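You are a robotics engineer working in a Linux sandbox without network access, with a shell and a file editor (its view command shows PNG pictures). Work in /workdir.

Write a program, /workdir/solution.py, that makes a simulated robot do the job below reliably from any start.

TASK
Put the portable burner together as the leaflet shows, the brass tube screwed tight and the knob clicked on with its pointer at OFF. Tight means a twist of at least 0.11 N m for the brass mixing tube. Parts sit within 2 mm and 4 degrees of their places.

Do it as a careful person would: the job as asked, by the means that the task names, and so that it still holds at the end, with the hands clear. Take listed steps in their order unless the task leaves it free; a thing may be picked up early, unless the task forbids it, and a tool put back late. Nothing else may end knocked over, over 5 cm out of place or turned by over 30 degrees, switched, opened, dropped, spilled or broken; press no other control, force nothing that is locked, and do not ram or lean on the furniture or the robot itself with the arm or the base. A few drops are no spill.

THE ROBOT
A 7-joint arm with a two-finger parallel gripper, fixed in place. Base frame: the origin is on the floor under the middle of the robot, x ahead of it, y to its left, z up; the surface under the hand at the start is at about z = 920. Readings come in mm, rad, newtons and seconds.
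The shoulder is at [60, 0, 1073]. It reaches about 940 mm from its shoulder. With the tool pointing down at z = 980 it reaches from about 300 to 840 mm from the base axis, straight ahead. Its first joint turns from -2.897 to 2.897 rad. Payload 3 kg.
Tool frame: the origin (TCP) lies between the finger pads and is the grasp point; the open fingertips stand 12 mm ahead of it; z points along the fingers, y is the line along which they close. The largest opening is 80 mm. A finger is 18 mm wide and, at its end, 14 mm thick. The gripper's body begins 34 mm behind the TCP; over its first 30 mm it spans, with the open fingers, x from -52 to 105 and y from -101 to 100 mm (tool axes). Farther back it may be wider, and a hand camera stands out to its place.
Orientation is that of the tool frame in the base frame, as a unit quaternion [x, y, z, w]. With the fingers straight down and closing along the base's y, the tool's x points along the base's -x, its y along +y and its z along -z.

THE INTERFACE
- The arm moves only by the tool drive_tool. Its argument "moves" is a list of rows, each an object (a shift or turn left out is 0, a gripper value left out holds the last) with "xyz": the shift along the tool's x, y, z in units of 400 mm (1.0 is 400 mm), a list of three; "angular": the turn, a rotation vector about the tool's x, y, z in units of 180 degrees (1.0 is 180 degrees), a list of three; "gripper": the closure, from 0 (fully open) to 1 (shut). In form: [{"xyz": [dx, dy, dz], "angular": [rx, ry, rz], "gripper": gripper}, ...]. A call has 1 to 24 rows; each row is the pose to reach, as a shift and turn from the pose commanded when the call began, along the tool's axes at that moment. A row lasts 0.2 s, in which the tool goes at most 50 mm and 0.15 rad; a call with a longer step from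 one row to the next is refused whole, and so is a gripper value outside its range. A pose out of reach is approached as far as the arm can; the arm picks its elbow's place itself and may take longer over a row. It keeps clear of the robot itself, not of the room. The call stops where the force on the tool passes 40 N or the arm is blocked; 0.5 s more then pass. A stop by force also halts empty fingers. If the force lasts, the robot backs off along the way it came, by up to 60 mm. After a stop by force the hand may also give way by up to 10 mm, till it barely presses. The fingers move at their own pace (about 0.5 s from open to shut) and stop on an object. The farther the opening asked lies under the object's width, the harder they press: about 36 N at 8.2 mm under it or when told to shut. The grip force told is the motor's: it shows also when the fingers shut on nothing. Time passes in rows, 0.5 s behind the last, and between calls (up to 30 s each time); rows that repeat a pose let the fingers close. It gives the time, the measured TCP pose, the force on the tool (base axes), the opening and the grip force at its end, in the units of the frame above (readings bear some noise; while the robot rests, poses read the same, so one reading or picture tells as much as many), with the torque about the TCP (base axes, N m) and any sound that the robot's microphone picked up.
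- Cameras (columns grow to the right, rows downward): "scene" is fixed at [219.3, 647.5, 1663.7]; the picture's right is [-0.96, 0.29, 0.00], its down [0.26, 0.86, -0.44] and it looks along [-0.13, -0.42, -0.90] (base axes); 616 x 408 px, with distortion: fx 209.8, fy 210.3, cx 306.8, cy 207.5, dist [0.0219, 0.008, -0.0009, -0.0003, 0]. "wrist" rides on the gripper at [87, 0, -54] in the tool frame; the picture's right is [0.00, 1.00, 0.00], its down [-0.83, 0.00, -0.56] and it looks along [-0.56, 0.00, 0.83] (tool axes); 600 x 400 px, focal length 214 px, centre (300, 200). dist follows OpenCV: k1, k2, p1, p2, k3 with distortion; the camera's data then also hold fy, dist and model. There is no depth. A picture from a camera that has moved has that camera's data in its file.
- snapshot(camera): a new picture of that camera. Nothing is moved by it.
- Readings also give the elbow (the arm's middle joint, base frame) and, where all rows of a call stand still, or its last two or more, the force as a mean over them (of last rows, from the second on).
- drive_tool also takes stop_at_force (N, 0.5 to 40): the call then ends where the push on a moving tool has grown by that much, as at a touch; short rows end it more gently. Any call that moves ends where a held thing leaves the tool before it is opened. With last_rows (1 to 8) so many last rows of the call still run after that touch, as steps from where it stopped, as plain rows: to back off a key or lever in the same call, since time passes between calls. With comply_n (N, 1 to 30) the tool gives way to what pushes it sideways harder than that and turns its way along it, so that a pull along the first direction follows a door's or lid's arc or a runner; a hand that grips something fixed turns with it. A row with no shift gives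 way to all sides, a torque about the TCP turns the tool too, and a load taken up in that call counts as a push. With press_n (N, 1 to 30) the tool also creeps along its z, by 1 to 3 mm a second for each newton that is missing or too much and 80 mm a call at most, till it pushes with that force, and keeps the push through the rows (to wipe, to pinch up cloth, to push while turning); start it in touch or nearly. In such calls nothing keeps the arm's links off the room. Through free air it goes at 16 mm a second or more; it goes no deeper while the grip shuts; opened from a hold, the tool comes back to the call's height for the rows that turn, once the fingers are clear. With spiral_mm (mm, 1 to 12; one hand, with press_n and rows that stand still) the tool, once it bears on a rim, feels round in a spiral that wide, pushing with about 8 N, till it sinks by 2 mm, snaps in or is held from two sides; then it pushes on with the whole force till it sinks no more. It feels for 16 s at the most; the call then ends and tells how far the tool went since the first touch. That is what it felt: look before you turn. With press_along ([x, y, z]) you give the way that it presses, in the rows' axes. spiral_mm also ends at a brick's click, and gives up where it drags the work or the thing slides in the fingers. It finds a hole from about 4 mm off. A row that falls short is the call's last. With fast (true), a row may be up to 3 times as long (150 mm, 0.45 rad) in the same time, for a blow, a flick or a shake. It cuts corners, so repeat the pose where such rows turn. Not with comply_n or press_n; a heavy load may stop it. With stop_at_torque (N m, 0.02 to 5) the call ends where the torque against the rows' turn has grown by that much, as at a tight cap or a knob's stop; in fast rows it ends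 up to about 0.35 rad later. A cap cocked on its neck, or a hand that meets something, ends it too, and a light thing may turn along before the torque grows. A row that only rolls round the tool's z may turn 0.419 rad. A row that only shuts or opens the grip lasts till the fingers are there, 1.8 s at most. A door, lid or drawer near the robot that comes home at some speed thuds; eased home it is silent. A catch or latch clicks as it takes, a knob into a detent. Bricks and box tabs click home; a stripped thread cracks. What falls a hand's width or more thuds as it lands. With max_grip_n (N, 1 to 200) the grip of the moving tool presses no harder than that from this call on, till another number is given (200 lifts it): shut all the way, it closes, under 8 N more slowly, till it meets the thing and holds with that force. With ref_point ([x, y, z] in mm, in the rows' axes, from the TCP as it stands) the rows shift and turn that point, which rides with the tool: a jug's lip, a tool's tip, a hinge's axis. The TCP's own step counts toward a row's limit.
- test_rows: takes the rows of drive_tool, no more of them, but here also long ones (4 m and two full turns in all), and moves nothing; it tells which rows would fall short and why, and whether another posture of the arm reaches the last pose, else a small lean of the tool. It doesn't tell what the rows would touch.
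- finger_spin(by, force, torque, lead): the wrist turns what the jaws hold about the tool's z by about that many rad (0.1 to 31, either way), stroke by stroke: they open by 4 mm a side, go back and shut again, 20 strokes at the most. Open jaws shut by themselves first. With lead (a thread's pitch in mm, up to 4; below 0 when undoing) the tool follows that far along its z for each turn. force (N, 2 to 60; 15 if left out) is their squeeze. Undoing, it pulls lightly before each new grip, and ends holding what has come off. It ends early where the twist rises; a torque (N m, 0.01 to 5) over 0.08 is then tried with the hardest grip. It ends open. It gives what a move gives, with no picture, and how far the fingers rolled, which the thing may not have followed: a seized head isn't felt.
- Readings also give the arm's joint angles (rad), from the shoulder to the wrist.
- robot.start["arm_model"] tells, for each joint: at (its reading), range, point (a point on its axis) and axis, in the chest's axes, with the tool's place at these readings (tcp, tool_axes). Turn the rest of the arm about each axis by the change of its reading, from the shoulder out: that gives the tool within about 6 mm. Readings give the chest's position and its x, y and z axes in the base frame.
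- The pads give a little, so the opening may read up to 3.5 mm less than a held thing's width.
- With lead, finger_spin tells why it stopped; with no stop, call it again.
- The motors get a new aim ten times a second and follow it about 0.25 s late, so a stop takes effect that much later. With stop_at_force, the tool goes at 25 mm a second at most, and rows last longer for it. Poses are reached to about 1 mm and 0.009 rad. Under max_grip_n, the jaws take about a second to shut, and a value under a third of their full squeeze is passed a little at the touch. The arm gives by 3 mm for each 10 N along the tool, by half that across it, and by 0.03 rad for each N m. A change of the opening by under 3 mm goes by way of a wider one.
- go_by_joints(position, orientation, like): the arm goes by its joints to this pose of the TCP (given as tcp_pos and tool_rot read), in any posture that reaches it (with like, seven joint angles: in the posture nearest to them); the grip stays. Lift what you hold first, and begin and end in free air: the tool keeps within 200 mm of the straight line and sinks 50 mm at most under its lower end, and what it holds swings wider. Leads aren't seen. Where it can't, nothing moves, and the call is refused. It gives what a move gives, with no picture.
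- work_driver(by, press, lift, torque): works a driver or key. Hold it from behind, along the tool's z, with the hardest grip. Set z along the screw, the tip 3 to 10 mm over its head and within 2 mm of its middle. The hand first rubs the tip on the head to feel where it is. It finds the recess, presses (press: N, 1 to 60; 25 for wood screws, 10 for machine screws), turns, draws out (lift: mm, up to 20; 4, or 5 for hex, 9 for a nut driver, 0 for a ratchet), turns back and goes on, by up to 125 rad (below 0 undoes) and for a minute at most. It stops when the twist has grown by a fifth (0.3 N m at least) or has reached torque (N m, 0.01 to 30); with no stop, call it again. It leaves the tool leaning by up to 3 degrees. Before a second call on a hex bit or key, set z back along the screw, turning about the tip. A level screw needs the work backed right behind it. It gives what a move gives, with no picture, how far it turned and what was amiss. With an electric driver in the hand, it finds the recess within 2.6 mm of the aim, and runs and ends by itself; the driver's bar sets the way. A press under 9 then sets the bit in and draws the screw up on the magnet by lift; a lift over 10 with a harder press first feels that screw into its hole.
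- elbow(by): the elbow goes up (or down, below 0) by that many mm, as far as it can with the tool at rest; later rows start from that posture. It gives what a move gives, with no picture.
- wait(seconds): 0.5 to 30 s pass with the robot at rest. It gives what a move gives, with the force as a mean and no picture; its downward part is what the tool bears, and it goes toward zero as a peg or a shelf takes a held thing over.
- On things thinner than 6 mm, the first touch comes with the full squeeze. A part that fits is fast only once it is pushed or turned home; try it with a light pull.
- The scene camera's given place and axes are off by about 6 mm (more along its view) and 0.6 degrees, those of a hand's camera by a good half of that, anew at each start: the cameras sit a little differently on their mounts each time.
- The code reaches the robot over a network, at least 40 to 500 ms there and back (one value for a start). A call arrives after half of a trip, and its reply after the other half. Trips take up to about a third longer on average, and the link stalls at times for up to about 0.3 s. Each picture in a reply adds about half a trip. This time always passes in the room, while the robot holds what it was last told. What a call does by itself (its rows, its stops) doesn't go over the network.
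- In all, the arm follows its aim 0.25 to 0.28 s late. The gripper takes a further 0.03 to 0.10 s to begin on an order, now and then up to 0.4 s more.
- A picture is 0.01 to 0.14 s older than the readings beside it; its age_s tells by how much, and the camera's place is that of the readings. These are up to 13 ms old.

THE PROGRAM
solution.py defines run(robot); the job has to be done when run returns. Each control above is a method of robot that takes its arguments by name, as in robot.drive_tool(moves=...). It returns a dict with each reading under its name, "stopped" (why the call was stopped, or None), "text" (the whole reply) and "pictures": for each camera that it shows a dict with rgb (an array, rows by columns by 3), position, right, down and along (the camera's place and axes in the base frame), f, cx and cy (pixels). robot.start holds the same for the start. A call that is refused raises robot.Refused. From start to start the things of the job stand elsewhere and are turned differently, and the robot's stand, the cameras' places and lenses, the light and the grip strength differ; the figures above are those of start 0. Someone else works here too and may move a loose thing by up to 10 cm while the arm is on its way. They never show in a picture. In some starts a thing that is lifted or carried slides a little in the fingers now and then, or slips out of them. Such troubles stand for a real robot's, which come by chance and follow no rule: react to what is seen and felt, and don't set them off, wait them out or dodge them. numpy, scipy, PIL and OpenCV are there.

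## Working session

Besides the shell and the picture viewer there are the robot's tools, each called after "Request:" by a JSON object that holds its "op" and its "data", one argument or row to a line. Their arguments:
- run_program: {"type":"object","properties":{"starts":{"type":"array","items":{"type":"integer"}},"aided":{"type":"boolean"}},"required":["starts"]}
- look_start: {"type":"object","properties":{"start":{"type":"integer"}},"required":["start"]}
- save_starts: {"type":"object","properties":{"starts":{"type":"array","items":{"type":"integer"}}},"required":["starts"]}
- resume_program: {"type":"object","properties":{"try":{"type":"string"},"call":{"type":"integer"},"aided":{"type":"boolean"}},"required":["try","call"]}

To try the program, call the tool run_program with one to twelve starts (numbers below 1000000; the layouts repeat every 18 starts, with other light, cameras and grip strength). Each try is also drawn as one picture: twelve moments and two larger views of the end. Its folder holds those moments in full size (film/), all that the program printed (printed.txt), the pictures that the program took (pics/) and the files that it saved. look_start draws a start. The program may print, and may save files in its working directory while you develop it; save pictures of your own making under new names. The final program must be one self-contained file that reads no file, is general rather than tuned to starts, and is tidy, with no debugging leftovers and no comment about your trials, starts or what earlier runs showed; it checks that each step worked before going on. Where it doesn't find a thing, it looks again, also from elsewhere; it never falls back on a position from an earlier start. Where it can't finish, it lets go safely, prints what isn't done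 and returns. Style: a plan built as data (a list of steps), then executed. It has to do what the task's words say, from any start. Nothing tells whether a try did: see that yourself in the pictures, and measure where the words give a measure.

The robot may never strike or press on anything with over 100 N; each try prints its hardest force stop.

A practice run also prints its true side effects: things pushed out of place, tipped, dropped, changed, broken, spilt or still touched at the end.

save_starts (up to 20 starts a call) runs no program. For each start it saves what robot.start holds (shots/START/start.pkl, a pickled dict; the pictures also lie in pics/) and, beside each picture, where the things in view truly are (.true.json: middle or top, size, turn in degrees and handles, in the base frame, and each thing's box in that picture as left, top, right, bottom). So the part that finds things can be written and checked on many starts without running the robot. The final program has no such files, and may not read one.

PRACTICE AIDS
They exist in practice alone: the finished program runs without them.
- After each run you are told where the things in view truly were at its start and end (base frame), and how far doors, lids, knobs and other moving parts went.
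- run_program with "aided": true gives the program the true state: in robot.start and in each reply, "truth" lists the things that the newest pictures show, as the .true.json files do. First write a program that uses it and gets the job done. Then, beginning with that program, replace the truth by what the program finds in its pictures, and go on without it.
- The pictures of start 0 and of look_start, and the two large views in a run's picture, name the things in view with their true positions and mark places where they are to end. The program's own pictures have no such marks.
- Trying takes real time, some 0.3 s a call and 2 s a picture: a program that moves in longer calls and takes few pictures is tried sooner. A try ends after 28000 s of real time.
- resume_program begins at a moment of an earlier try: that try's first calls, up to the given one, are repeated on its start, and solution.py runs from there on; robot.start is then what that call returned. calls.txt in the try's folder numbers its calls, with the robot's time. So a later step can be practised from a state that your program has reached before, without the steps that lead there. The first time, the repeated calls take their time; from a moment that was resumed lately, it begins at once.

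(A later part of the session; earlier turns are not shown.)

```bash
cd /workdir && cat src/35_plan.py src/45_steps.py src/50_job.py
```

```text
# ---------------------------------------------------------------- choosing grasps and routes

LEANS = (0, -5, 5, -10, 10, -15, 15, -20, 20, -25, 25, -30, 30)
HOVER = 40    # over a part, for the last look before gripping it
OVER = 24     # over a seat, for the last look before setting a part down


@dataclass
class Grasp:
    cost: float = np.inf
    thing: Thing = None
    grip: np.ndarray = None    # the tool in the part's frame
    turn: np.ndarray = None    # of the part's frame as it is picked up
    seat: Thing = None         # the part as it will be set down

    @property
    def tool(self):
        return self.thing.pose @ self.turn @ self.grip


def strain(relief, tool, fingers=None):
    """How awkward a pose of the tool is: for the wrist, the arm's reach and the room around the hand."""
    if not -100 < wrist_turn(tool) < 190 or stretch(shifted(tool, (0, 0, OVER))) > REACH:
        return np.inf
    body = apply(tool, HAND_POINTS)
    room = min(relief.room(body).min(), body[:, 2].min() - TABLE_Z)
    if fingers is not None:
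        room = min(room, relief.room(apply(tool, fingers)).min())
    awkward = ((wrist_turn(tool) - 40) / 120) ** 2 + max(0, stretch(shifted(tool, (0, 0, HOVER))) - 675) / 8
    return 50 / room + awkward if room >= 2 else np.inf


def choose_grasp(scene, thing, seats):
    """The easiest way to take a thing from where it is to one of the seats."""
    kind, best = thing.kind, Grasp()
    relief = Relief(scene.bodies(thing))
    fingers = None if thing.on is scene.case else finger_points(kind.opening)
    turns = [flat(0, 0, 0, turn) for turn in kind.turns]
    ends = [Thing(kind, seat.place @ turn, seat.on) for seat in seats for turn in turns]
    for lean in LEANS:
        tip = np.add(kind.spot, (0, 0, 9 * abs(np.sin(np.radians(lean)))))
        for yaw in kind.yaws:
            grip = flat(*tip, yaw) @ pose(turn=(0, lean, 0)) @ POINT_DOWN @ pose((0, 0, -FINGERTIP))
            picking = [strain(relief, thing.pose @ turn @ grip, fingers) for turn in turns]
            if min(picking) < best.cost:
                placing = [strain(relief, end.pose @ grip) for end in ends]
                cost = min(picking) + min(placing) + lean ** 2 / 100
                if cost < best.cost:
                    best = Grasp(cost, thing, grip, turns[np.argmin(picking)], ends[np.argmin(placing)])
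    return best


def choose_route(relief, points, start, goal, hub):
    """The corners of a way up, across and down that keeps the points, in the tool's frame, clear of everything."""
    def inward(T):
        way = (hub[:3, 3] - T[:3, 3]) * (1, 1, 0)
        return shifted(T, unit(way) * min(130, np.linalg.norm(way)))

    best, route = np.inf, None
    for z in range(1040, 1260, 25):
        first, last = at_height(start, max(z, start[2, 3])), at_height(goal, max(z, goal[2, 3]))
        for middle in ([], [inward(first)], [inward(last)], [inward(first), inward(last)]):
            corners = [first] + middle + [last]
            poses = [T for a, b in zip(corners, corners[1:]) for T in line(a, b, 30)]
            rooms = np.array([relief.room(apply(T, points)).min() for T in poses])
            cost = ((20 - rooms) ** 2).sum() / 20 + 3 * len(middle) + z / 50
            if rooms.min() > 0 and cost < best and all(-110 < wrist_turn(T) < 200 for T in middle):
                best, route = cost, corners + [goal]
    return route and [b for a, b in zip([start] + route, route) if not np.allclose(a, b, atol=0.01)]


# ---------------------------------------------------------------- the plan

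@dataclass
class Step:
    part: Part
    seat: np.ndarray       # in the case's frame
    fastening: str = None  # the method of Job that makes the part fast
    proud: float = 0       # how far over its seat the part rests till it is made fast


PLAN = [
    Step(TUBE, flat(0, 0, 4), "screw_tight", 4),
    Step(DRIP_RING, flat(0, 0, 0)),
    Step(LARGE_CROWN, flat(0, 0, 4)),
    Step(CAP_RING, flat(0, 0, 22)),
    Step(SMALL_CROWN, flat(0, 0, 20)),
    Step(SMALL_CAP, flat(0, 0, 42)),
    *(Step(WOK_FINGER, flat(0, 0, 0, angle) @ pose((102, 0, 0))) for angle in SLOT_ANGLES),
    Step(KNOB, flat(0, -118, 2, 90), "click_on", 12),
]

# Where the hand looks from: x and y in the case's frame, the height, and the yaw against the case's y.
OUTLOOKS = {"left": (-400, -110, 1230, 0), "middle": (0, -110, 1230, 0),
            "right": (210, -110, 1230, 0), "side": (130, 30, 1200, -60)}
CLOSE_LOOKS = [(0, 0, 1090, yaw) for yaw in (-55, 55, 165)]

# What is looked for first in which pictures: within which x and y of the case's frame, how finely, at which yaws.
LEFT, RIGHT = ("left",), ("right", "side")
SEARCHES = [
    (WALL, RIGHT, (330, 620), (0, 0), 4, range(-16, 17, 2)),
    (LEAFLET, RIGHT, (40, 340), (100, 420), 8, range(-32, 33, 4)),
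    (REST, RIGHT, (130, 440), (-180, 300), 8, range(-90, 90, 8)),
    (HOB, LEFT, (-440, -440), (-20, 320), 4, range(-16, 17, 2)),
    *((part, LEFT, (-780, -130), (-280, 160), 3, (0,)) for part in (DRIP_RING, LARGE_CROWN, CAP_RING)),
    *((part, RIGHT, (-60, 500), (-280, 340), 3, (0,)) for part in (SMALL_CROWN, TUBE, KNOB, SMALL_CAP)),
]


# ---------------------------------------------------------------- doing the job

ATTEMPTS = 5
NEAR = 17     # over a seat, where a part is still clear of it
SLIDES = [pose((x, 0, z), (0, turn, 0)) for x, z in ((0, 0), (-4, 0), (4, 0), (0, 4), (-4, 4), (4, 4)) for turn in (0, -10, 10)]


class Setback(Exception):
    """Something went wrong that another attempt may put right."""


class Job:
    def __init__(self, robot):
        self.arm, self.scene = Arm(robot), Scene()
        self.case = self.scene.case
        self.fitted, self.vacated = [], []
        self.source = None    # the held part as it lay

    # ------------------------------------------------------------ getting about

    @property
    def held(self):
        return next(iter(self.scene.riders(self.arm)), None)

    def outlook(self, x, y, z, yaw):
        return tool_down(apply(self.case.pose, (x, y, z - CASE_Z)), yaw_of(self.case.pose) + 90 + yaw)

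    def go(self, goal, *pace, **options):
        if self.arm.move(goal, *pace, **options):
            raise Setback(self.arm.reply["stopped"])

    def travel(self, goal, gap=None):
        """Goes up, across and down to the goal, clear of everything; the fingers open to gap on the way across."""
        arm, held = self.arm, self.held
        points = [HAND_POINTS, finger_points(arm.gap), finger_points(gap or arm.gap)]
        if held:
            points.append(apply(held.place, rim_points(held.kind.shape, 8)))
        hub = self.outlook(*OUTLOOKS["middle"])
        route = choose_route(Relief(self.scene.bodies(held)), np.concatenate(points), arm.pose, goal, hub)
        if route is None:
            raise Setback("there is no free way")
        for corner in route:
            self.go(corner, gap=gap if apart(corner, arm.pose) > 3 or corner is route[-1] else None)
        if abs(arm.reply["joint angles"][2]) > 0.7 and goal[2, 3] > 1080:
            arm.call("elbow", by=150)

    # ------------------------------------------------------------ finding things

    def sight_case(self):
        """Finds the case by its four slots, and its front by the red mark."""
        arm, start = self.arm, self.arm.pose
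        view = View(arm.reply["pictures"]["wrist"], arm.mount, arm.gap)
        for turn in (0, 45, -45, 90):
            goal = tool_down(start[:3, 3] + (0, 0, 80), tool_yaw(start) + turn)
            if self.scene.search(self.case, [view], flat(*start[:3, 3]), (-250, 450), (-480, 480), 8, range(0, 90, 6), 0.35):
                T = turn_to_mark([view], self.case.pose)
                if T is not None:
                    return self.case.put(T)
                goal = tool_down((*apply(self.case.pose, (0, 0, 0))[:2] - (110, 0), start[2, 3]), turn)
            self.go(goal)
            view = arm.look()
        raise Setback("the case is not in sight")

    def survey(self):
        arm, scene = self.arm, self.scene
        self.sight_case()
        views = {}
        for name, outlook in [*OUTLOOKS.items(), *enumerate(CLOSE_LOOKS)]:
            self.go(self.outlook(*outlook))
            views[name] = arm.look()
        found = fit([views[name] for name in ("middle", *range(len(CLOSE_LOOKS)))], CASE.shape, self.case.pose,
                    [6, 6, 0, 0, 0, 3], (), (10, 6, 4, 3, 2, 2), [3, 3, 4, 0.5, 0.5, 0.5])
        if found.share < 0.7:
            raise Setback("the case doesn't fit its pictures")
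        self.case.put(found.pose)
        arm.mount = arm.mount @ found.mount
        for view in views.values():
            view.camera = view.given @ arm.mount
        for kind, names, *where in SEARCHES:
            scene.search(scene.of(kind)[0], [views[name] for name in names], self.case.pose, *where)

    def looks_at(self, place):
        """Pictures of a place from several sides, taken one by one as they are needed."""
        relief, views = Relief(self.scene.bodies(self.held)), []
        inward = unit((self.outlook(*OUTLOOKS["middle"]) - place)[:3, 3] * (1, 1, 0))
        for turn in (0, 70, -70):
            spots = [flat(*place[:2, 3], 1190) @ pose(by * inward) for by in range(40, 400, 40)]
            tools = [tool_down(spot[:3, 3], bearing(spot) + turn) for spot in spots]
            self.travel(min(tools, key=lambda T: strain(relief, T) + apart(T, place) / 100))
            views.append(self.arm.look())
            yield views

    def find(self, thing):
        """Looks for a thing around its last place."""
        last = thing.pose
        for views in self.looks_at(last):
            step, yaws = (3, (0,)) if isinstance(thing.kind, Part) else (8, range(-48, 49, 6))
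            if self.scene.search(thing, views, last, (-140, 140), (-140, 140), step, yaws):
                return
        raise Setback(f"the {thing.kind.name} is not to be seen")

    def doubts(self, view, place):
        """The loose things near a place that don't show in a view where they were."""
        loose = [thing for thing in self.scene.things if thing.known and thing.on is None
                 and thing.kind not in (WALL, HOB, LEAFLET) and apart(thing.pose, place) < 220]
        judged = [(thing, *self.scene.judge(thing, [view], thing.pose)) for thing in loose]
        return [thing for thing, T, sure in judged if sure is not None and (sure < SURE or apart(T, thing.pose) > 6)]

    # ------------------------------------------------------------ picking up

    def approach(self, things, seats):
        """Goes over the easiest of the things to take to one of the seats; gives the grasp and a picture."""
        checked = []
        while True:
            grasp = min((choose_grasp(self.scene, thing, seats) for thing in things), key=lambda grasp: grasp.cost)
            if grasp.thing is None:
                raise Setback("there is no room for the hand")
            self.travel(at_height(grasp.tool, 1110), grasp.thing.kind.opening)
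            view = self.arm.look()
            doubtful = [thing for thing in self.doubts(view, grasp.tool) if thing not in checked]
            if not doubtful:
                return grasp, view
            for thing in doubtful:
                self.find(thing)
            checked += doubtful

    def pick_up(self, things, seats):
        arm = self.arm
        grasp, view = self.approach(things, seats)
        thing, kind = grasp.thing, grasp.thing.kind
        self.go(shifted(grasp.tool, (0, 0, HOVER)))
        T, sure = self.scene.judge(thing, [view, arm.look()] if kind is WOK_FINGER else [arm.look()], thing.pose)
        if (sure or 0) < (0.3 if kind is WOK_FINGER else SURE):
            raise Setback("it is not where it was")
        thing.put(T, thing.on)
        self.go(shifted(grasp.tool, (0, 0, HOVER - 20)), 12)
        self.go(grasp.tool, 6, stop_at_force=6)
        arm.settle(grasp.tool)
        arm.open_to(0)
        if abs(arm.gap - kind.width) > min(2.5, 0.7 * kind.width):
            arm.open_to(kind.opening)
            raise Setback("the fingers didn't close on it")
        self.source = Thing(kind, thing.place @ grasp.turn, thing.on)
        off = inv(arm.pose) @ grasp.tool
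        thing.place, thing.on = pose(off[:3, 3] * (1, 0, 1), turn_of(off) * (0, 1, 0)) @ inv(grasp.grip), arm
        self.go(shifted(arm.aim, (0, 0, 20)), 10)
        return grasp

    def check_hold(self, view):
        """Follows the held part if it has slid in the fingers."""
        held = self.held
        if abs(self.arm.gap - held.kind.width) > min(2.5, 0.7 * held.kind.width):
            raise Setback("it has slipped from the fingers")
        shape, others = moved(held.kind.shape, held.place), self.scene.bodies(held)
        for slides in ([np.eye(4)], SLIDES):
            found = best_fit([view], shape, [view.tool @ slide for slide in slides], [3, 0.5, 3, 0.7, 5, 0.5], others)
            if found.share > 0.55:
                break
        else:
            return
        T = found.pose @ held.place
        way, sight = (T - held.pose)[:3, 3], unit(T[:3, 3] - view.eye)
        if np.linalg.norm(way - 0.7 * sight * (way @ sight)) > 0.7 or np.linalg.norm(turn_of(T @ inv(held.pose))) > 2.5:
            held.put(T, self.arm)

    # ------------------------------------------------------------ setting down

    def tool_for(self, seat, height=0):
        """The tool's pose that has the held part at a height over a seat."""
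        return shifted(seat.pose @ inv(self.held.place), (0, 0, height))

    def miss(self, seat):
        """How far the held part's foot is from a seat, along the base's axes."""
        return (self.held.pose - seat.pose)[:3, 3]

    def press(self, rows, force, **options):
        down = self.arm.aim[:3, :3].T @ (0, 0, -1)
        self.arm.drive([self.arm.aim] * rows, press_n=force, press_along=down.tolist(), **options)

    def bring_over(self, seat):
        """Carries the held part over a seat, and measures both."""
        for _ in range(3):
            self.travel(self.tool_for(seat, OVER + 10))
            view = self.arm.look()
            self.check_hold(view)
            if seat.on is None:
                return
            T, sure = self.scene.judge(seat.on, [view], seat.on.pose)
            if (sure or 0) > SURE:
                return seat.on.put(T)
            self.find(seat.on)
        raise Setback(f"the {seat.on.kind.name} doesn't show clearly")

    def set_down(self, seat, proud=0):
        """Lowers the held part into its seat by feel."""
        arm = self.arm
        for _ in range(3):
            self.bring_over(seat)
            if arm.move(self.tool_for(seat, NEAR), 6, stop_at_force=4):
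                continue
            arm.settle(self.tool_for(seat, NEAR))
            arm.lift(-NEAR - 5, 2, stop_at_force=4)
            self.check_hold(arm.look())
            if self.miss(seat)[2] > proud + 1.8:
                self.press(3, 6, spiral_mm=3)
                self.check_hold(arm.look())
            if self.miss(seat)[2] < proud + 1.8:
                return
            self.go(shifted(arm.aim, (0, 0, NEAR)), 6)
        raise Setback("it doesn't go into its place")

    def centre(self, seat):
        """Shifts the held part to the middle of the play that it has in its seat."""
        for _ in range(3):
            off = self.miss(seat) * (1, 1, 0)
            if np.linalg.norm(off) < 0.7:
                break
            self.arm.move(shifted(self.arm.aim, (0, 0, 2.5) - 0.8 * off), 2, stop_at_force=5)
            self.arm.lift(-5, 1.5, stop_at_force=3)
            self.arm.look()

    def let_go(self, seat):
        held = self.held
        self.arm.open_to(self.arm.gap + held.kind.release)
        held.place, held.on = seat.place, seat.on

    def withdraw(self):
        self.go(shifted(self.arm.aim, (0, 0, OVER + 10)), 10)

    def screw_tight(self, seat):
        """Stands the hand upright over the tube and spins it down its thread."""
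        arm = self.arm
        self.let_go(seat)
        spot = apply(seat.pose, np.add(TUBE.spot, (0, 0, FINGERTIP + 4)))
        upright = tool_down(spot, bearing(seat.pose) + 45)
        self.go(upright, 10)
        arm.settle(upright)
        for _ in range(3):
            if "rose to the torque" in arm.call("finger_spin", by=22, force=20, torque=0.16, lead=1.0):
                break
        else:
            raise Setback("it doesn't get tight")
        if arm.pose[2, 3] > spot[2] - 2.5:
            raise Setback("it is stuck high on its thread")

    def click_on(self, seat):
        """Presses the knob home and tries it with a light pull."""
        arm = self.arm
        for force, options in ((11, {}), (8, {"spiral_mm": 3}), (16, {})):
            self.press(3 if options else 10, force, **options)
            self.check_hold(arm.look())
            if self.miss(seat)[2] < 1.5:
                break
        else:
            raise Setback("it doesn't click on")
        arm.lift(force * 0.3 + 1, 1)
        if not arm.lift(6, 1, stop_at_force=3):
            raise Setback("it comes off again")
        self.let_go(seat)

    def put_aside(self, seat):
        self.set_down(seat)
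        self.let_go(seat)
        self.withdraw()

    def turn_round(self, thing, seat):
        """Sets a part down in the open, if the hand can't well take it to its seat as it lies."""
        if choose_grasp(self.scene, thing, [seat]).cost > 14:
            spot = self.vacated[0]
            self.put_aside(self.pick_up([thing], [Thing(thing.kind, spot @ flat(0, 0, 0, yaw)) for yaw in range(0, 360, 30)]).seat)

    def fit_part(self, step):
        things = [thing for thing in self.scene.of(step.part) if thing not in self.fitted]
        seat = Thing(step.part, step.seat, self.case)
        if step.part is KNOB:
            self.turn_round(things[0], seat)
        grasp = self.pick_up(things, [seat])
        self.set_down(grasp.seat, step.proud)
        if step.fastening:
            getattr(self, step.fastening)(grasp.seat)
        else:
            self.centre(grasp.seat)
            self.let_go(grasp.seat)
        self.withdraw()
        self.check_seat(grasp.thing, [self.arm.look()])
        self.fitted.append(grasp.thing)
        if step.part is DRIP_RING:
            self.vacated.append(self.source.pose)

    def check_seat(self, thing, views):
        pass

    def recover(self):
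        held = self.held
        if held and abs(self.arm.gap - held.kind.width) < min(2.5, 0.7 * held.kind.width):
            self.put_aside(self.source)
        elif held:
            held.put(flat(*held.pose[:2, 3], TABLE_Z))
            self.arm.look()
            self.arm.lift(HOVER, 10, stop_at_force=10)
            self.find(held)
        else:
            self.arm.lift(HOVER, 10, stop_at_force=10)

    def carry_out(self, step):
        for _ in range(ATTEMPTS):
            try:
                return self.fit_part(step)
            except Setback as setback:
                print(f"{step.part.name}: {setback}")
                self.recover()
        raise Setback("too many attempts")


def run(robot):
    job, todo = Job(robot), list(PLAN)
    try:
        job.survey()
        while todo:
            job.carry_out(todo[0])
            todo.pop(0)
        job.travel(job.outlook(*OUTLOOKS["middle"]))
        job.arm.look()
        print("The burner is put together.")
    except Setback as setback:
        print(f"Stopped: {setback}. Not fitted: " + ", ".join(step.part.name for step in todo))
```

```bash
cd /workdir && cat dev/log.py dev/mk.sh dev/l.sh dev/lib.py; ls runs
```

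```text
# ---- development layer
import pickle as _pk, time as _time, traceback as _tb, sys as _sys
np.set_printoptions(suppress=True, linewidth=250, precision=1)
_F = open('log.txt', 'w', buffering=1)
_S = {'n': 0, 'job': None, 'truth': None}
_SKIP = ('clock', 'tcp_pos', 'tool_rot', 'wrist_force', 'moment', 'finger_gap', 'grip_force', 'joint', 'elbow', 'chest', 'mean force')
def _log(*a): print(*a, file=_F)
def _who():
    f = _sys._getframe(2); out = []
    while f and len(out) < 3:
        if f.f_code.co_name not in ('go', 'move', 'drive', 'w', '<listcomp>', '<genexpr>', 'lift', 'call') and not f.f_code.co_name.startswith('_'): out.append(f.f_code.co_name)
        f = f.f_back
    return '<'.join(out[:2])
def _d(T): return f"{T[:3,3]} r{turn_of(T)}"
def _true(t):
    T = flat(*t['centre'][:2], t['foot_top_z'][0], t['yaw']); n = t['name']
    if 'case' in n: T = T @ pose((0, 20, 58))
    if 'wok' in n and t['tilt'] < 20: T = T @ pose((22.3, 0, 0))
    if 'knob' in n: T = T @ flat(0, 0, 0, 90)
    return T
def _near(thing, T):
    c = [t for t in _S['truth'] or [] if t['name'] == thing.kind.name or 'case' in t['name'] and thing.kind is CASE]
    if not c: return ''
    t = min(c, key=lambda t: apart(_true(t), T))
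    return f" TRUE-me {(_true(t) - T)[:3,3]} yaw {wrap(yaw_of(_true(t)) - yaw_of(T)):.0f} tilt {t['tilt']}"
class _Robot:
    def __init__(s, r): s.r = r; s.start = r.start; s.Refused = r.Refused
    def __getattr__(s, name):
        def w(**k):
            rep = getattr(s.r, name)(**k); _S['n'] += 1
            if name == 'snapshot':
                _S['truth'] = rep.get('truth'); j = _S['job']; pic = dict(rep['pictures'][k['camera']]); pic['rgb'] = cv2.imencode('.png', np.asarray(pic['rgb']))[1]
                th = j.scene.things
                _pk.dump({'pic': pic, 'mount': j.arm.mount, 'gap': j.arm.gap, 'truth': rep.get('truth'),
                          'things': [(t.place, th.index(t.on) if isinstance(t.on, Thing) else None if t.on is None else 'arm') for t in th]}, open(f"snap_{_S['n']:03d}_{_who().replace('<', '-')}.pkl", 'wb'))
                _log(f"{_S['n']:3d} look {_who()}")
                seen = _S.setdefault('seen', {})
                for i, t in enumerate(rep.get('truth') or []):
                    if 'wok' in t['name'] and t['tilt'] < 5: continue
                    old = seen.get(t['name']); seen[t['name']] = t
                    if old and not (j.held and j.held.kind.name == t['name']) and (np.linalg.norm(np.subtract(old['centre'], t['centre'])) > 4 or abs(old['tilt'] - t['tilt']) > 4): _log('    MOVED', t['name'], old['centre'], '->', t['centre'], 'yaw', old['yaw'], t['yaw'], 'tilt', t['tilt'])
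            else:
                _pk.dump((name, k, {a: b for a, b in rep.items() if a not in ('pictures', 'truth')}), _D)
                o = {a: b for a, b in k.items() if a not in ('moves', 'press_along')}
                _log(f"{_S['n']:3d} {rep['clock']:6.1f} {name[:6]} {_who()} n{len(k.get('moves', []))} {o or ''} p={np.array(rep['tcp_pos'])} F={np.array(rep['wrist_force'])} gap={rep['finger_gap']} q3={rep['joint angles'][2]:.1f}", ' | '.join(l[:110] for l in rep['text'].split('\n') if not l.startswith(_SKIP)))
            return rep
        return w
def _wrap(cls, name, after):
    old = getattr(cls, name)
    def w(s, *a, **k):
        r = old(s, *a, **k); after(s, r, *a, **k); return r
    setattr(cls, name, w)
_wrap(Scene, 'judge', lambda s, r, thing, views, T, *a: _log(f"    judge {thing.kind.name} {r[0][:2,3]} moved {apart(r[0], T):.1f} sure {r[1] if r[1] is None else round(r[1], 2)}{_near(thing, r[0])}") if 'search' not in _who() else None)
_wrap(Scene, 'search', lambda s, r, thing, *a, **k: _log(f"    search {thing.kind.name} {r}" + (f" {thing.pose[:2,3]}{_near(thing, thing.pose)}" if r else '')))
def _bf(*a):
    r = _bf0(*a); _S['fit'] = r; _S['starts'] = len(a[2]); return r
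_bf0, best_fit = best_fit, _bf
def _hold(s, r, *a):
    view, f = a[-1], _S['fit']
    tr = [(inv(view.tool) @ _true(t))[:3,3] for t in _S['truth'] or [] if t['name'] == s.held.kind.name and apart(_true(t), view.tool) < 90]
    _log(f"    hold {s.held.place[:3,3]} lean {(s.held.place[:2,2]*57.3)} fit {f.share:.2f}/{f.count}/{_S['starts']} true {min(tr, key=np.linalg.norm) if tr else ''}{_near(s.held, s.held.pose)}")
_wrap(Job, 'check_hold', _hold)
_D = open('drives.pkl', 'wb', buffering=0)
_wrap(Job, 'miss', lambda s, r, seat: _log(f"    miss {r} turn {turn_of(s.held.pose @ inv(seat.pose))}"))
_wrap(Job, 'approach', lambda s, r, *a: _log(f"    grasp cost {r[0].cost:.1f} lean {180 - tilt_of(r[0].tool):.0f} wrist {wrist_turn(r[0].tool):.0f}"))
_wrap(Job, '__init__', lambda s, r, *a: _S.update(job=s))
_wrap(Setback, '__init__', lambda s, r, *a: _log('SETBACK', a))
def _cs(s, r, thing, views):
    f = fit(views, thing.kind.shape, thing.pose, [2, 2, 0.5, 1, 1, 0 if len(thing.kind.turns) > 1 else 3], s.scene.bodies(thing))
    _log(f"    SEATED {thing.kind.name} {_d(inv(thing.pose) @ f.pose)} share {f.share:.2f}/{f.count}{_near(thing, thing.pose)} cpu {_time.process_time():.0f}")
_wrap(Job, 'check_seat', _cs)
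_co = Job.carry_out
def _carry(s, step): _log('=====', step.part.name); return _co(s, step)
Job.carry_out = _carry
_run = run
def run(robot):
    try: _run(_Robot(robot))
    except Exception: _log(_tb.format_exc()); print(_tb.format_exc()[-600:])
#!/bin/bash
cd /workdir; cat src/*.py dev/log.py "$@" > solution.py; python3 -m pyflakes solution.py 2>/dev/null; python3 -c "import ast;ast.parse(open('solution.py').read())"
#!/bin/bash
# l.sh RUN FROM_REGEX N
grep -v "settle<\|travel<" /workdir/runs/$1/log.txt | sed 's/the force on the tool changed.*/force/; s/drive_ //; s/ q3=[-0-9.]*//; s/look look</look /; s/ TRUE-me/ T/; s/ tilt 0//; s/stop_at_force/saf/; s/the tool went since the first touch/went/' | tr -s ' ' | sed -n "/$2/,\$p" | head -${3:-40} | cut -c1-${4:-170}
import glob,pickle,sys
for f in sorted(glob.glob('/workdir/src/*.py')): exec(compile(open(f).read(),f,'exec'))
from PIL import Image
from scipy.optimize import least_squares
LOG=[]
def trace(*a): LOG.append(a)
np.set_printoptions(suppress=True,linewidth=200,precision=2)
def load(f): return pickle.load(open(f,'rb'))
def overlay(view,items,scale=4,pad=25,others=(),box=None,gamma=1.3):
    """items: (shape,T)"""
    os_=[]
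    for k,(shape,T) in enumerate(items):
        o=Outline(view,shape,T,list(others)+[b for j,b in enumerate(items) if j!=k])
        if len(o.points): o.search(T,2); os_.append((o,view.pixels(apply(T,o.points)),o.misses(T)))
    if box is None:
        if os_:
            P=np.concatenate([p for o,p,m in os_]); box=np.r_[np.maximum(P.min(0)-pad,0),P.max(0)+pad].astype(int)
        else: box=(0,0,600,400)
    im=view.rgb[box[1]:box[3],box[0]:box[2]]; im=(255*(im/255)**(1/gamma)).astype('u1')
    if scale>20: scale=scale/max(im.shape[:2])
    im=cv2.resize(im,None,fx=scale,fy=scale,interpolation=cv2.INTER_CUBIC)
    for o,p,m in os_:
        for q,w,e in zip(p,o.weight,m):
            c=(0,255,0) if w>.15 and abs(e)<.9 else (255,0,0)
            cv2.circle(im,tuple(((q-box[:2]+.5)*scale-.5).round().astype(int).tolist()),1,c,-1)
    return im
def save(ims,out='/workdir/v/a.png',cols=2):
    h=max(i.shape[0] for i in ims); w=max(i.shape[1] for i in ims)
    W=np.zeros((h*((len(ims)+cols-1)//cols),w*cols,3),'u1')
    for k,i in enumerate(ims): W[(k//cols)*h:(k//cols)*h+i.shape[0],(k%cols)*w:(k%cols)*w+i.shape[1]]=i
    Image.fromarray(W).save(out)
def snaps(run): return {'_'.join(f.split('/')[-1].split('_')[2:])[:-4]:load(f) for f in sorted(glob.glob(f'/workdir/runs/{run}*/snap*.pkl'))}
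def dimfit(views,make,d0,T,slack,others=(),mount_slack=np.zeros(6),dslack=1.0,iters=4):
    """fit dims too (dev only). make(d)->shape with the same topology"""
    d=np.array(d0,float); slack=np.r_[slack,mount_slack]; free=slack>0; x=np.zeros(free.sum()); dslack=np.broadcast_to(dslack,len(d))
    def unpack(x):
        full=np.zeros(12); full[free]=x*slack[free]; return T@pose(full[:3],full[3:6]),pose(full[6:9],full[9:])
    for it in range(iters):
        reach=(5,3,2,2,2,2,2)[it]
        body,mount=unpack(x); os_=[]; D=[]
        for v in views:
            old=v.camera; v.camera=old@mount
            o=Outline(v,make(d),body,others); 
            if len(o.points):
                o.search(body,reach)
                # derivative of points wrt dims by nearest edge points
                def pts(dd):
                    P=[]
                    for s in make(dd): P.append(apply(s.at,s.edges(apply(inv(body@s.at),v.eye),2.0)[0]))
                    return np.concatenate(P)
                from scipy.spatial import cKDTree
                G=[]
                for k in range(len(d)):
                    e=np.eye(len(d))[k]*1e-4; P=pts(d+e); dist,i=cKDTree(P).query(o.points); g=(P[i]-o.points)/1e-4; g[dist>1e-3]=0; G.append(g)
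                os_.append(o); D.append(np.array(G))
            v.camera=old
        P0=[o.points.copy() for o in os_]
        def res(y):
            body,mount=unpack(y[:len(x)]); out=[]
            for o,G,P in zip(os_,D,P0):
                o.points=P+np.einsum('k,kij->ij',y[len(x):],G); out.append(o.misses(body,o.view.camera@mount)*np.sqrt(o.weight))
            return np.concatenate(out+[y[:len(x)]*.5,(d+y[len(x):]-d0)/dslack*.5])
        r=least_squares(res,np.r_[x,0*d],loss='cauchy',f_scale=reach/5)
        x=r.x[:len(x)]; d=d+r.x[len(x):]
    body,mount=unpack(x)
    print('dims',d,'pos',body[:3,3],'yaw %.2f tilt %.2f'%(yaw_of(body),tilt_of(body)),'mount',mount[:3,3],turn_of(mount),'med',np.median(abs(r.fun)).round(3),len(r.fun))
    return d,body,mount
def lsn(run): return sorted(glob.glob(f'/workdir/runs/{run}*/snap*.pkl'))
def vw(f):
    d=load(f); return View(d['pic'],d['mount'],d['gap']) if d['pic']['rgb'].shape[1]==600 else View(d['pic'])
TC1 = flat(457.56, 33.4, 978, -91.63)
def desc(T): return f"{T[:3,3]} yaw={yaw_of(T):.1f} zax={T[:2,2]*57.3}"
import json,time
def layout(s):
    """merged truth of layout s%18"""
    th=[]
    L=[json.load(open(f'/workdir/shots/{s%18}/pics/000_{c}.true.json'))['things'] for c in ('scene','wrist')]+[load(f)['truth'] for f in glob.glob(f'/workdir/runs/01[34]_start{18+s%18}/snap*')]
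    for l in L:
        for t in l:
            if not any(t['name']==u['name'] and np.linalg.norm(np.subtract(t['centre'],u['centre']))<5 for u in th): th.append(t)
    out={}
    for t in th:
        T=flat(*t['centre'][:2],t['foot_top_z'][0],t['yaw']); n=t['name']
        if 'case' in n: T=T@pose((0,20,58))
        if 'wok' in n: T=T@pose((22.3,0,0)); out.setdefault('wok',[]).append(T); continue
        if 'knob' in n: T=T@flat(0,0,0,90)
        out[n]=T
    return out
def survey(s): return {f.split('_')[-1][:-4]:vw(f) for f in sorted(glob.glob(f'/workdir/runs/01[34]_start{s}/snap*'))}
def csurvey(s):
    V=survey(s); C,M=load('/workdir/dev/cal.pkl')[s]
    for v in V.values(): v.camera=v.given@M
    return V,C
NAMES={'brass mixing tube':TUBE,'drip ring':DRIP_RING,'large burner crown':LARGE_CROWN,'cap ring':CAP_RING,'small burner crown':SMALL_CROWN,'small burner cap':SMALL_CAP,'gas knob':KNOB}
def ld(f):
    d=load(f); d['pic']['rgb']=cv2.imdecode(d['pic']['rgb'],1); d['view']=View(d['pic'],d['mount'],d['gap']) if d['pic']['rgb'].shape[1]==600 else None
    S=Scene(); arm=type('A',(),{})(); arm.pose=d['view'].tool if d['view'] else None
    for t,(p,on) in zip(S.things,d['things']): t.place=p; t.on=None if on is None else arm if on=='arm' else S.things[on]
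    d['scene']=S; d['arm']=arm; return d
def sn(run,n): return ld(glob.glob(f'/workdir/runs/{run}*/snap_{n:03d}_*')[0])
002_start1
003_start1
004_start1
005_start1
006_start1
007_start1
008_start1
009_start1
010_start1
011_start1
012_start1
013_start18
013_start19
013_start20
013_start21
013_start22
013_start23
013_start24
013_start25
013_start26
014_start27
014_start28
014_start29
014_start30
014_start31
014_start32
014_start33
014_start34
014_start35
015_start1
016_start1
016_start2
016_start6
017_start1
017_start10
017_start11
017_start2
017_start6
017_start8
```

```bash
cd /workdir && ls runs/017_start8 | head -80; cat runs/017_start8/printed.txt; dev/l.sh 017_start1 '=====' 150 200
```

```text
calls.txt
drives.pkl
film
film.png
log.txt
pics
printed.txt
snap_002_look-survey.pkl
snap_004_look-survey.pkl
snap_006_look-survey.pkl
snap_008_look-survey.pkl
snap_010_look-survey.pkl
snap_012_look-survey.pkl
snap_014_look-survey.pkl
snap_016_look-approach.pkl
snap_018_look-pick_up.pkl
snap_025_look-recover.pkl
snap_029_look-looks_at.pkl
snap_031_look-approach.pkl
snap_033_look-pick_up.pkl
snap_042_look-bring_over.pkl
snap_046_look-set_down.pkl
snap_054_look-fit_part.pkl
snap_057_look-approach.pkl
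snap_059_look-pick_up.pkl
snap_067_look-recover.pkl
snap_070_look-looks_at.pkl
snap_072_look-approach.pkl
snap_074_look-pick_up.pkl
snap_078_look-approach.pkl
snap_080_look-looks_at.pkl
snap_082_look-approach.pkl
snap_084_look-pick_up.pkl
snap_092_look-bring_over.pkl
snap_097_look-set_down.pkl
snap_099_look-set_down.pkl
snap_102_look-centre.pkl
snap_105_look-centre.pkl
snap_108_look-fit_part.pkl
snap_111_look-approach.pkl
snap_113_look-pick_up.pkl
snap_123_look-bring_over.pkl
snap_128_look-set_down.pkl
snap_131_look-centre.pkl
snap_134_look-centre.pkl
snap_137_look-fit_part.pkl
snap_140_look-approach.pkl
snap_142_look-pick_up.pkl
snap_150_look-recover.pkl
snap_153_look-looks_at.pkl
snap_155_look-approach.pkl
snap_157_look-pick_up.pkl
snap_166_look-bring_over.pkl
snap_169_look-set_down.pkl
snap_172_look-centre.pkl
snap_175_look-centre.pkl
snap_178_look-centre.pkl
snap_181_look-fit_part.pkl
snap_183_look-approach.pkl
snap_185_look-pick_up.pkl
snap_194_look-bring_over.pkl
snap_197_look-set_down.pkl
snap_200_look-centre.pkl
snap_203_look-centre.pkl
snap_206_look-centre.pkl
snap_209_look-fit_part.pkl
snap_211_look-approach.pkl
snap_213_look-pick_up.pkl
snap_220_look-bring_over.pkl
snap_225_look-set_down.pkl
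snap_228_look-centre.pkl
snap_231_look-centre.pkl
snap_234_look-centre.pkl
snap_237_look-fit_part.pkl
snap_239_look-approach.pkl
snap_241_look-pick_up.pkl
snap_251_look-bring_over.pkl
snap_256_look-set_down.pkl
snap_259_look-centre.pkl
snap_262_look-centre.pkl
brass mixing tube: stopped in row 6: the held thing left the tool; the commanded pose is now the measured one
drip ring: stopped in row 6: the held thing left the tool; the commanded pose is now the measured one
drip ring: it is not where it was
cap ring: stopped in row 1: the held thing left the tool; the commanded pose is now the measured one
The burner is put together.
===== brass mixing tube
 16 look approach
 judge case [457.5 34.1] moved 0.7 sure 0.96 T [ 0.5 -0.8 0. ] yaw -0
 judge finger rest [ 538.6 -229. ] moved 0.0 sure 0.75 T [-0.6 0. 0. ] yaw 0
 judge small burner crown [ 447.5 -144.8] moved 0.7 sure 0.69 T [-1.5 0.8 0. ] yaw -147
 judge brass mixing tube [ 361.7 -134.9] moved 0.9 sure 0.71 T [-0.7 -0.1 0. ] yaw -175
 judge gas knob [ 451.2 -229.9] moved 0.4 sure 0.96 T [-0.2 -0.1 0. ] yaw 1
 judge small burner cap [ 350.7 -272.7] moved 0.0 sure None T [0.3 0.7 0. ] yaw -26
 grasp cost 6.8 lean 10 wrist 93
 17 73.7 pick_up<fit_part n6 p=[ 359.5 -134.7 986.3] F=[-0.8 0. 0.7] gap=38.7 
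 18 look pick_up
 judge brass mixing tube [ 361.7 -134.9] moved 0.9 sure 0.65 T [-0.7 -0.1 0. ] yaw -175
 19 76.0 pick_up<fit_part n5 p=[ 361.3 -137.6 964.7] F=[0.2 0. 0.9] gap=38.7 
 20 78.2 pick_up<fit_part n7 {'saf': 6} p=[ 361.4 -138.2 944.6] F=[ 0.1 -0.1 0. ] gap=38.7 
 23 81.8 open_to<pick_up n1 p=[ 361.1 -136.8 945.5] F=[-0.1 -0.5 0.7] gap=21.3 
 24 83.8 pick_up<fit_part n6 p=[ 360.6 -137.5 965.6] F=[-0.6 0.2 -1.1] gap=21.3 
 27 look bring_over
 hold [ 0.9 0.1 25.3] lean [-9.4 0. ] fit 0.97/37/1 true [ 2.4 0.3 25. ] T [-1.3 -0.9 0.1] yaw 25
 judge case [457.5 33.3] moved 0.1 sure 0.98 T [0.4 0. 0. ] yaw -1
 28 91.7 set_down<fit_part n6 {'saf': 4} p=[ 455.9 30.7 1023.8] F=[-0.4 -0.3 -1.4] gap=21.3 
 29 94.0 set_down<fit_part n14 {'saf': 4} p=[ 456. 31.5 1016. ] F=[0.3 1. 0.2] gap=21.3 stopped in row 7: force
 30 look set_down
 hold [ 0.9 0.1 25.3] lean [-9.4 0. ] fit 0.95/41/1 true [ 2.9 -0.1 24.7] T [-1.3 -1.5 0.4] yaw 25
 miss [0.8 0.3 8.6] turn [ 0.2 -0.1 -0.1]
 31 99.3 press<set_down n3 {'press_n': 6, 'spiral_mm': 3} p=[ 456. 32.3 1010.9] F=[-0.2 0.8 -0.3] gap=21.3 went: [0.0, 0.8, -4.4] | stopped in row 3: it sank and bears again, or is held from two sides
 32 look set_down
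 hold [ 0.9 0.1 25.3] lean [-9.4 0. ] fit 1.00/40/1 true [ 3. 0. 24.8] T [-1.5 -1.5 0.2] yaw 24
 miss [0.9 1.2 3.8] turn [-0. 0.3 -0.1]
 33 100.9 open_to<let_go n1 p=[ 456. 32.3 1010.9] F=[-0.4 0.6 0.2] gap=31.2 
 34 102.7 screw_tight<fit_part n5 p=[ 457.9 33.2 1009.2] F=[-0.4 -0.5 0.6] gap=31.2 
 35 172.0 finger screw_tight<fit_part n0 {'by': 22, 'force': 20, 'torque': 0.16, 'lead': 1.0} p=[ 457.2 33.3 1004.9] F=[ 0.6 -0.9 -0.7] gap=33.9 fingers rolled: 18.169 | strokes: 8 | stopped: the twis
 36 174.2 withdraw<fit_part n7 p=[ 457.5 33.1 1038.6] F=[-0.5 0.3 -0.7] gap=33.9 
 37 look fit_part
 MOVED brass mixing tube [457.0, 33.0, 1000.0] -> [457.0, 34.0, 996.0] yaw 67.0 69.0
 SEATED brass mixing tube [-0. -0.7 -0.2] r[-0.5 0.2 0. ] share 0.86/83 T [-0.5 0.7 0. ] yaw 25 cpu 70
===== drip ring
 40 look approach
 judge drip ring [419.4 263.6] moved 1.1 sure 0.88 T [-0.4 0.4 0. ] yaw 12
 judge large burner crown [428. 441.2] moved 0.1 sure 0.86 T [ 0. -0.2 0. ] yaw 162
 grasp cost 5.6 lean 0 wrist 29
 41 187.3 pick_up<fit_part n7 p=[347.6 284.2 978.3] F=[-0.2 -0.9 0.5] gap=16.2 
 42 look pick_up
 judge drip ring [419.9 263.6] moved 1.1 sure 0.7 T [-0.9 0.4 0. ] yaw 12
 43 190.2 pick_up<fit_part n5 p=[349.3 284.3 957.8] F=[-0.1 0.3 0.9] gap=16.2 
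 44 192.4 pick_up<fit_part n7 {'saf': 6} p=[349.5 284.2 937.5] F=[-0.2 -0.7 -0.1] gap=16.2 
 45 193.6 open_to<pick_up n1 p=[349.4 284.1 937.4] F=[-0.9 -0.7 0.7] gap=2.8 
 46 195.6 pick_up<fit_part n6 p=[349.3 284.4 958. ] F=[-0.1 -0.3 -1.4] gap=2.8 
 50 look bring_over
 hold [ -4. -73.7 17.2] lean [ 0.1 -0.5] fit 0.85/130/18 true [ -4.6 -73.7 19.1] T [ 0.4 0.5 -1.9] yaw -150 tilt 1
 judge case [457.3 33.3] moved 0.3 sure 0.97 T [0.7 0. 0. ] yaw -0
 51 208.7 set_down<fit_part n7 {'saf': 4} p=[ 395.3 73.6 1012.2] F=[-0.3 -0.9 -0.1] gap=2.8 
 52 211.8 set_down<fit_part n14 {'saf': 4} p=[395.6 74.1 995.2] F=[ 0.8 0.3 -1.4] gap=2.8 stopped in row 11: force
 53 look set_down
 hold [ -4. -73.7 17.2] lean [ 0.1 -0.5] fit 0.80/88/1 true [ -3.7 -73. 17.5] T [-0.7 0.1 -0.2] yaw -150
 miss [ 0.4 -0.4 0.2] turn [0.1 0.2 0.1]
 miss [ 0.4 -0.4 0.2] turn [0.1 0.2 0.1]
 miss [ 0.4 -0.4 0.2] turn [0.1 0.2 0.1]
 54 213.5 open_to<let_go n1 p=[395.6 74.1 995.3] F=[-0.2 0.5 0.1] gap=9.4 
 55 215.7 withdraw<fit_part n7 p=[ 394.9 74.2 1030.2] F=[-0.8 -0.8 -0.3] gap=9.4 
 56 look fit_part
 SEATED drip ring [-0.1 -0.5 0.7] r[-0. 0.1 -0. ] share 0.82/136 T [-0.3 -0.3 0. ] yaw -150 cpu 79
===== large burner crown
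 59 look approach
 judge large burner crown [428. 440.7] moved 0.4 sure 0.88 T [-0. 0.3 0. ] yaw 162
 judge cap ring [431.1 574.7] moved 0.7 sure 0.77 T [-0.1 -0.7 0. ] yaw 98
 grasp cost 5.0 lean 0 wrist 40
 60 228.2 pick_up<fit_part n6 p=[390.1 438.9 985. ] F=[0. 0.1 0. ] gap=35.5 
 61 look pick_up
 judge large burner crown [428.3 440.4] moved 0.9 sure 0.68 T [-0.3 0.6 0. ] yaw 162
 62 231.0 pick_up<fit_part n5 p=[390.9 437.9 966.2] F=[0.2 0. 0.3] gap=35.5 
 63 233.2 pick_up<fit_part n7 {'saf': 6} p=[391.5 437.7 946.5] F=[0.6 0.3 0.9] gap=35.5 
 66 236.8 open_to<pick_up n1 p=[390.5 438.4 946.4] F=[ 0.2 -0.6 -0.6] gap=20.4 
 67 238.8 pick_up<fit_part n6 p=[390.7 437.7 965.9] F=[ 0.3 -1.2 -2.2] gap=20.4 
 71 look bring_over
 hold [ 0.2 -37.2 25.6] lean [-0. 0.3] fit 0.77/260/1 true [ -0.4 -37.2 26.5] T [ 0.4 0.5 -0.9] yaw -23
 judge case [457.4 33.5] moved 0.2 sure 0.95 T [ 0.5 -0.2 0. ] yaw -0
 72 249.1 set_down<fit_part n6 {'saf': 4} p=[ 429.7 57.5 1025.5] F=[ 0.3 0.2 -1.5] gap=20.4 
 74 253.2 set_down<fit_part n14 {'saf': 4} p=[ 430. 58.2 1009. ] F=[-0.4 0.4 -1.8] gap=20.4 stopped in row 11: force
 75 look set_down
 hold [ 0.2 -37.2 25.6] lean [-0. 0.3] fit 0.79/292/1 true [ -0.1 -37.8 26.6] T [ 0.6 -0.2 -0.9] yaw -23
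 miss [-0.1 -0.3 0.9] turn [ 0.3 0.2 -0.1]
 miss [-0.1 -0.3 0.9] turn [ 0.3 0.2 -0.1]
 miss [-0.1 -0.3 0.9] turn [ 0.3 0.2 -0.1]
 76 255.4 open_to<let_go n1 p=[ 429.9 58.8 1009.2] F=[-0.5 -0.2 0.7] gap=23.7 
 77 257.6 withdraw<fit_part n7 p=[ 429.9 58.3 1042.7] F=[-0.1 -0.2 0.7] gap=23.7 
 78 look fit_part
 SEATED large burner crown [0.3 0.4 0.6] r[-0.3 -0.1 -0. ] share 0.85/343 T [-0.4 0.5 0. ] yaw -23 cpu 86
===== cap ring
 80 look approach
 judge cap ring [431.5 574.3] moved 0.4 sure 0.77 T [-0.5 -0.3 0. ] yaw 98
 grasp cost 5.0 lean 0 wrist 39
 81 268.3 pick_up<fit_part n7 p=[393.9 567.5 978.1] F=[-0.1 -0.7 -0.2] gap=36.5 
 82 look pick_up
 judge cap ring [431.4 574.3] moved 0.3 sure 0.7 T [-0.4 -0.3 0. ] yaw 98
 83 270.8 pick_up<fit_part n5 p=[393.2 568.3 959.1] F=[ 0. -0.1 0.3] gap=36.5 
 84 273.0 pick_up<fit_part n7 {'saf': 6} p=[393.4 568.2 938.5] F=[1.7 0.1 0. ] gap=36.5 
 85 274.2 open_to<pick_up n1 p=[393.6 568.1 938.7] F=[0.8 0.6 0.1] gap=20.9 
 86 276.2 pick_up<fit_part n6 p=[393. 568.3 958.3] F=[ 0.5 0.4 -2.4] gap=20.9 
 89 look bring_over
 hold [ -0.6 -38.2 18.7] lean [0.2 0. ] fit 0.97/74/1 true [ -0.5 -37.2 19. ] T [-0.9 0.6 -0.3] yaw -92
 judge case [457.7 33.2] moved 0.4 sure 0.91 T [0.3 0.1 0. ] yaw -0
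 90 285.9 set_down<fit_part n6 {'saf': 4} p=[ 428.6 58.1 1035.6] F=[ 0.2 0.1 -3.4] gap=20.9 
 91 289.0 set_down<fit_part n14 {'saf': 4} p=[ 428.6 58.1 1018.8] F=[ 0.4 0.1 -2.3] gap=20.9 stopped in row 12: force
 92 look set_down
 hold [ -0.6 -38.2 18.7] lean [0.2 0. ] fit 0.88/43/1 true [ -0.9 -38.2 18.8] T [ 0.2 0.2 -0.1] yaw -92
 miss [ 0.1 -0.4 0.1] turn [ 0.2 0.1 -0. ]
 miss [ 0.1 -0.4 0.1] turn [ 0.2 0.1 -0. ]
 miss [ 0.1 -0.4 0.1] turn [ 0.2 0.1 -0. ]
 93 291.2 open_to<let_go n1 p=[ 428.8 58.1 1018.8] F=[ 0.1 -0.4 -0.6] gap=24.3 
 94 293.4 withdraw<fit_part n7 p=[ 428.9 58.1 1053. ] F=[-0.1 -0.2 0. ] gap=24.3 
 95 look fit_part
 SEATED cap ring [-0. 0. 0.] r[-0.1 -0.2 0. ] share 0.65/34 T [-0.7 0.8 0. ] yaw -92 cpu 92
===== small burner crown
 97 look approach
 judge case [457.5 33.3] moved 0.2 sure 1.0 T [0.4 0. 0. ] yaw -0
 judge finger rest [ 539. -229.3] moved 0.5 sure 0.83 T [-1. 0.3 0. ] yaw -0
 judge small burner crown [ 446.3 -143.3] moved 1.2 sure 0.64 T [-0.3 -0.7 0. ] yaw -147
 judge gas knob [ 451.4 -230.3] moved 0.1 sure 0.96 T [-0.4 0.3 0. ] yaw 1
 judge small burner cap [ 350.7 -272.7] moved 0.0 sure None T [0.3 0.7 0. ] yaw -26
 grasp cost 10.8 lean 0 wrist 44
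 98 301.3 pick_up<fit_part n6 p=[ 446.9 -144.3 990.5] F=[-0.2 0.1 -0.4] gap=48.1 
 99 look pick_up
 judge small burner crown [ 447.5 -144.4] moved 0.4 sure 0.66 T [-1.5 0.4 0. ] yaw -147
100 303.7 pick_up<fit_part n5 p=[ 447.9 -144.7 970.5] F=[-0.2 0.2 0.4] gap=48.1 
101 305.9 pick_up<fit_part n7 {'saf': 6} p=[ 447.2 -144.4 950.1] F=[-0.2 -0.3 -0.1] gap=48.1 
102 307.1 open_to<pick_up n1 p=[ 447.2 -144.4 950.1] F=[ 0.6 -0.5 -0.2] gap=33.2 
103 309.1 pick_up<fit_part n6 p=[ 447.1 -144.3 970.5] F=[-0.9 0.2 -1.4] gap=33.2 
107 look bring_over
 hold [-0.2 0. 30.1] lean [-0.1 0. ] fit 0.68/25/1 true [ 0.4 0.1 29.9] T [-0.5 -0.3 0.2] yaw 98
 judge case [457.6 33. ] moved 0.2 sure 0.99 T [0.4 0.3 0. ] yaw -0
108 318.0 set_down<fit_part n6 {'saf': 4} p=[ 456.2 34. 1044.5] F=[ 0.2 0.3 -1.6] gap=33.2 
111 323.5 set_down<fit_part n14 {'saf': 4} p=[ 457.5 33.2 1028.2] F=[-0.9 0.4 0.2] gap=33.2 stopped in row 12: force
112 look set_down
 hold [-1.9 0. 30.8] lean [ 1.1 -0. ] fit 0.88/41/1 true [ 0.2 0.6 30.4] T [-1.9 -1. 0.5] yaw 98
 miss [ 1.3 1. -0.5] turn [ 0.7 -0.6 -0.2]
 miss [ 1.3 1. -0.5] turn [ 0.7 -0.6 -0.2]
 miss [ 1.3 1. -0.5] turn [ 0.7 -0.6 -0.2]
113 326.0 centre<fit_part n5 {'saf': 5} p=[ 457.2 32.9 1029.1] F=[ 1.3 0.6 -1.5] gap=33.2 stopped in row 5: force
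114 327.7 centre<fit_part n7 {'saf': 3} p=[ 457.1 33. 1028.4] F=[ 0.3 0.6 -0.4] gap=33.2 stopped in row 4: force
115 look centre
 miss [ 1.1 0.8 -0.4] turn [ 0.7 -0.6 -0.2]
116 330.1 centre<fit_part n5 {'saf': 5} p=[ 457.1 33.1 1030. ] F=[ 0. 0.5 -1.4] gap=33.2 stopped in row 5: force
117 331.9 centre<fit_part n7 {'saf': 3} p=[ 457.4 33.2 1028.4] F=[ 0.4 0.5 -0.9] gap=33.2 stopped in row 5: force
118 look centre
 miss [ 1.1 0.8 -0.5] turn [ 0.7 -0.6 -0.2]
119 334.3 centre<fit_part n5 {'saf': 5} p=[ 457.2 33.4 1029.9] F=[ 0.8 -0.5 -1.6] gap=33.2 stopped in row 5: force
120 336.1 centre<fit_part n7 {'saf': 3} p=[ 457.4 32.9 1028.2] F=[ 1.4 0.4 -0.3] gap=33.2 stopped in row 5: force
121 look centre
122 337.7 open_to<let_go n1 p=[ 457.4 32.9 1028.2] F=[ 0.1 -0.2 -0.3] gap=41.4 
123 339.9 withdraw<fit_part n7 p=[ 456.9 32.3 1062.2] F=[ 0.2 -1.1 0.4] gap=41.4 
```

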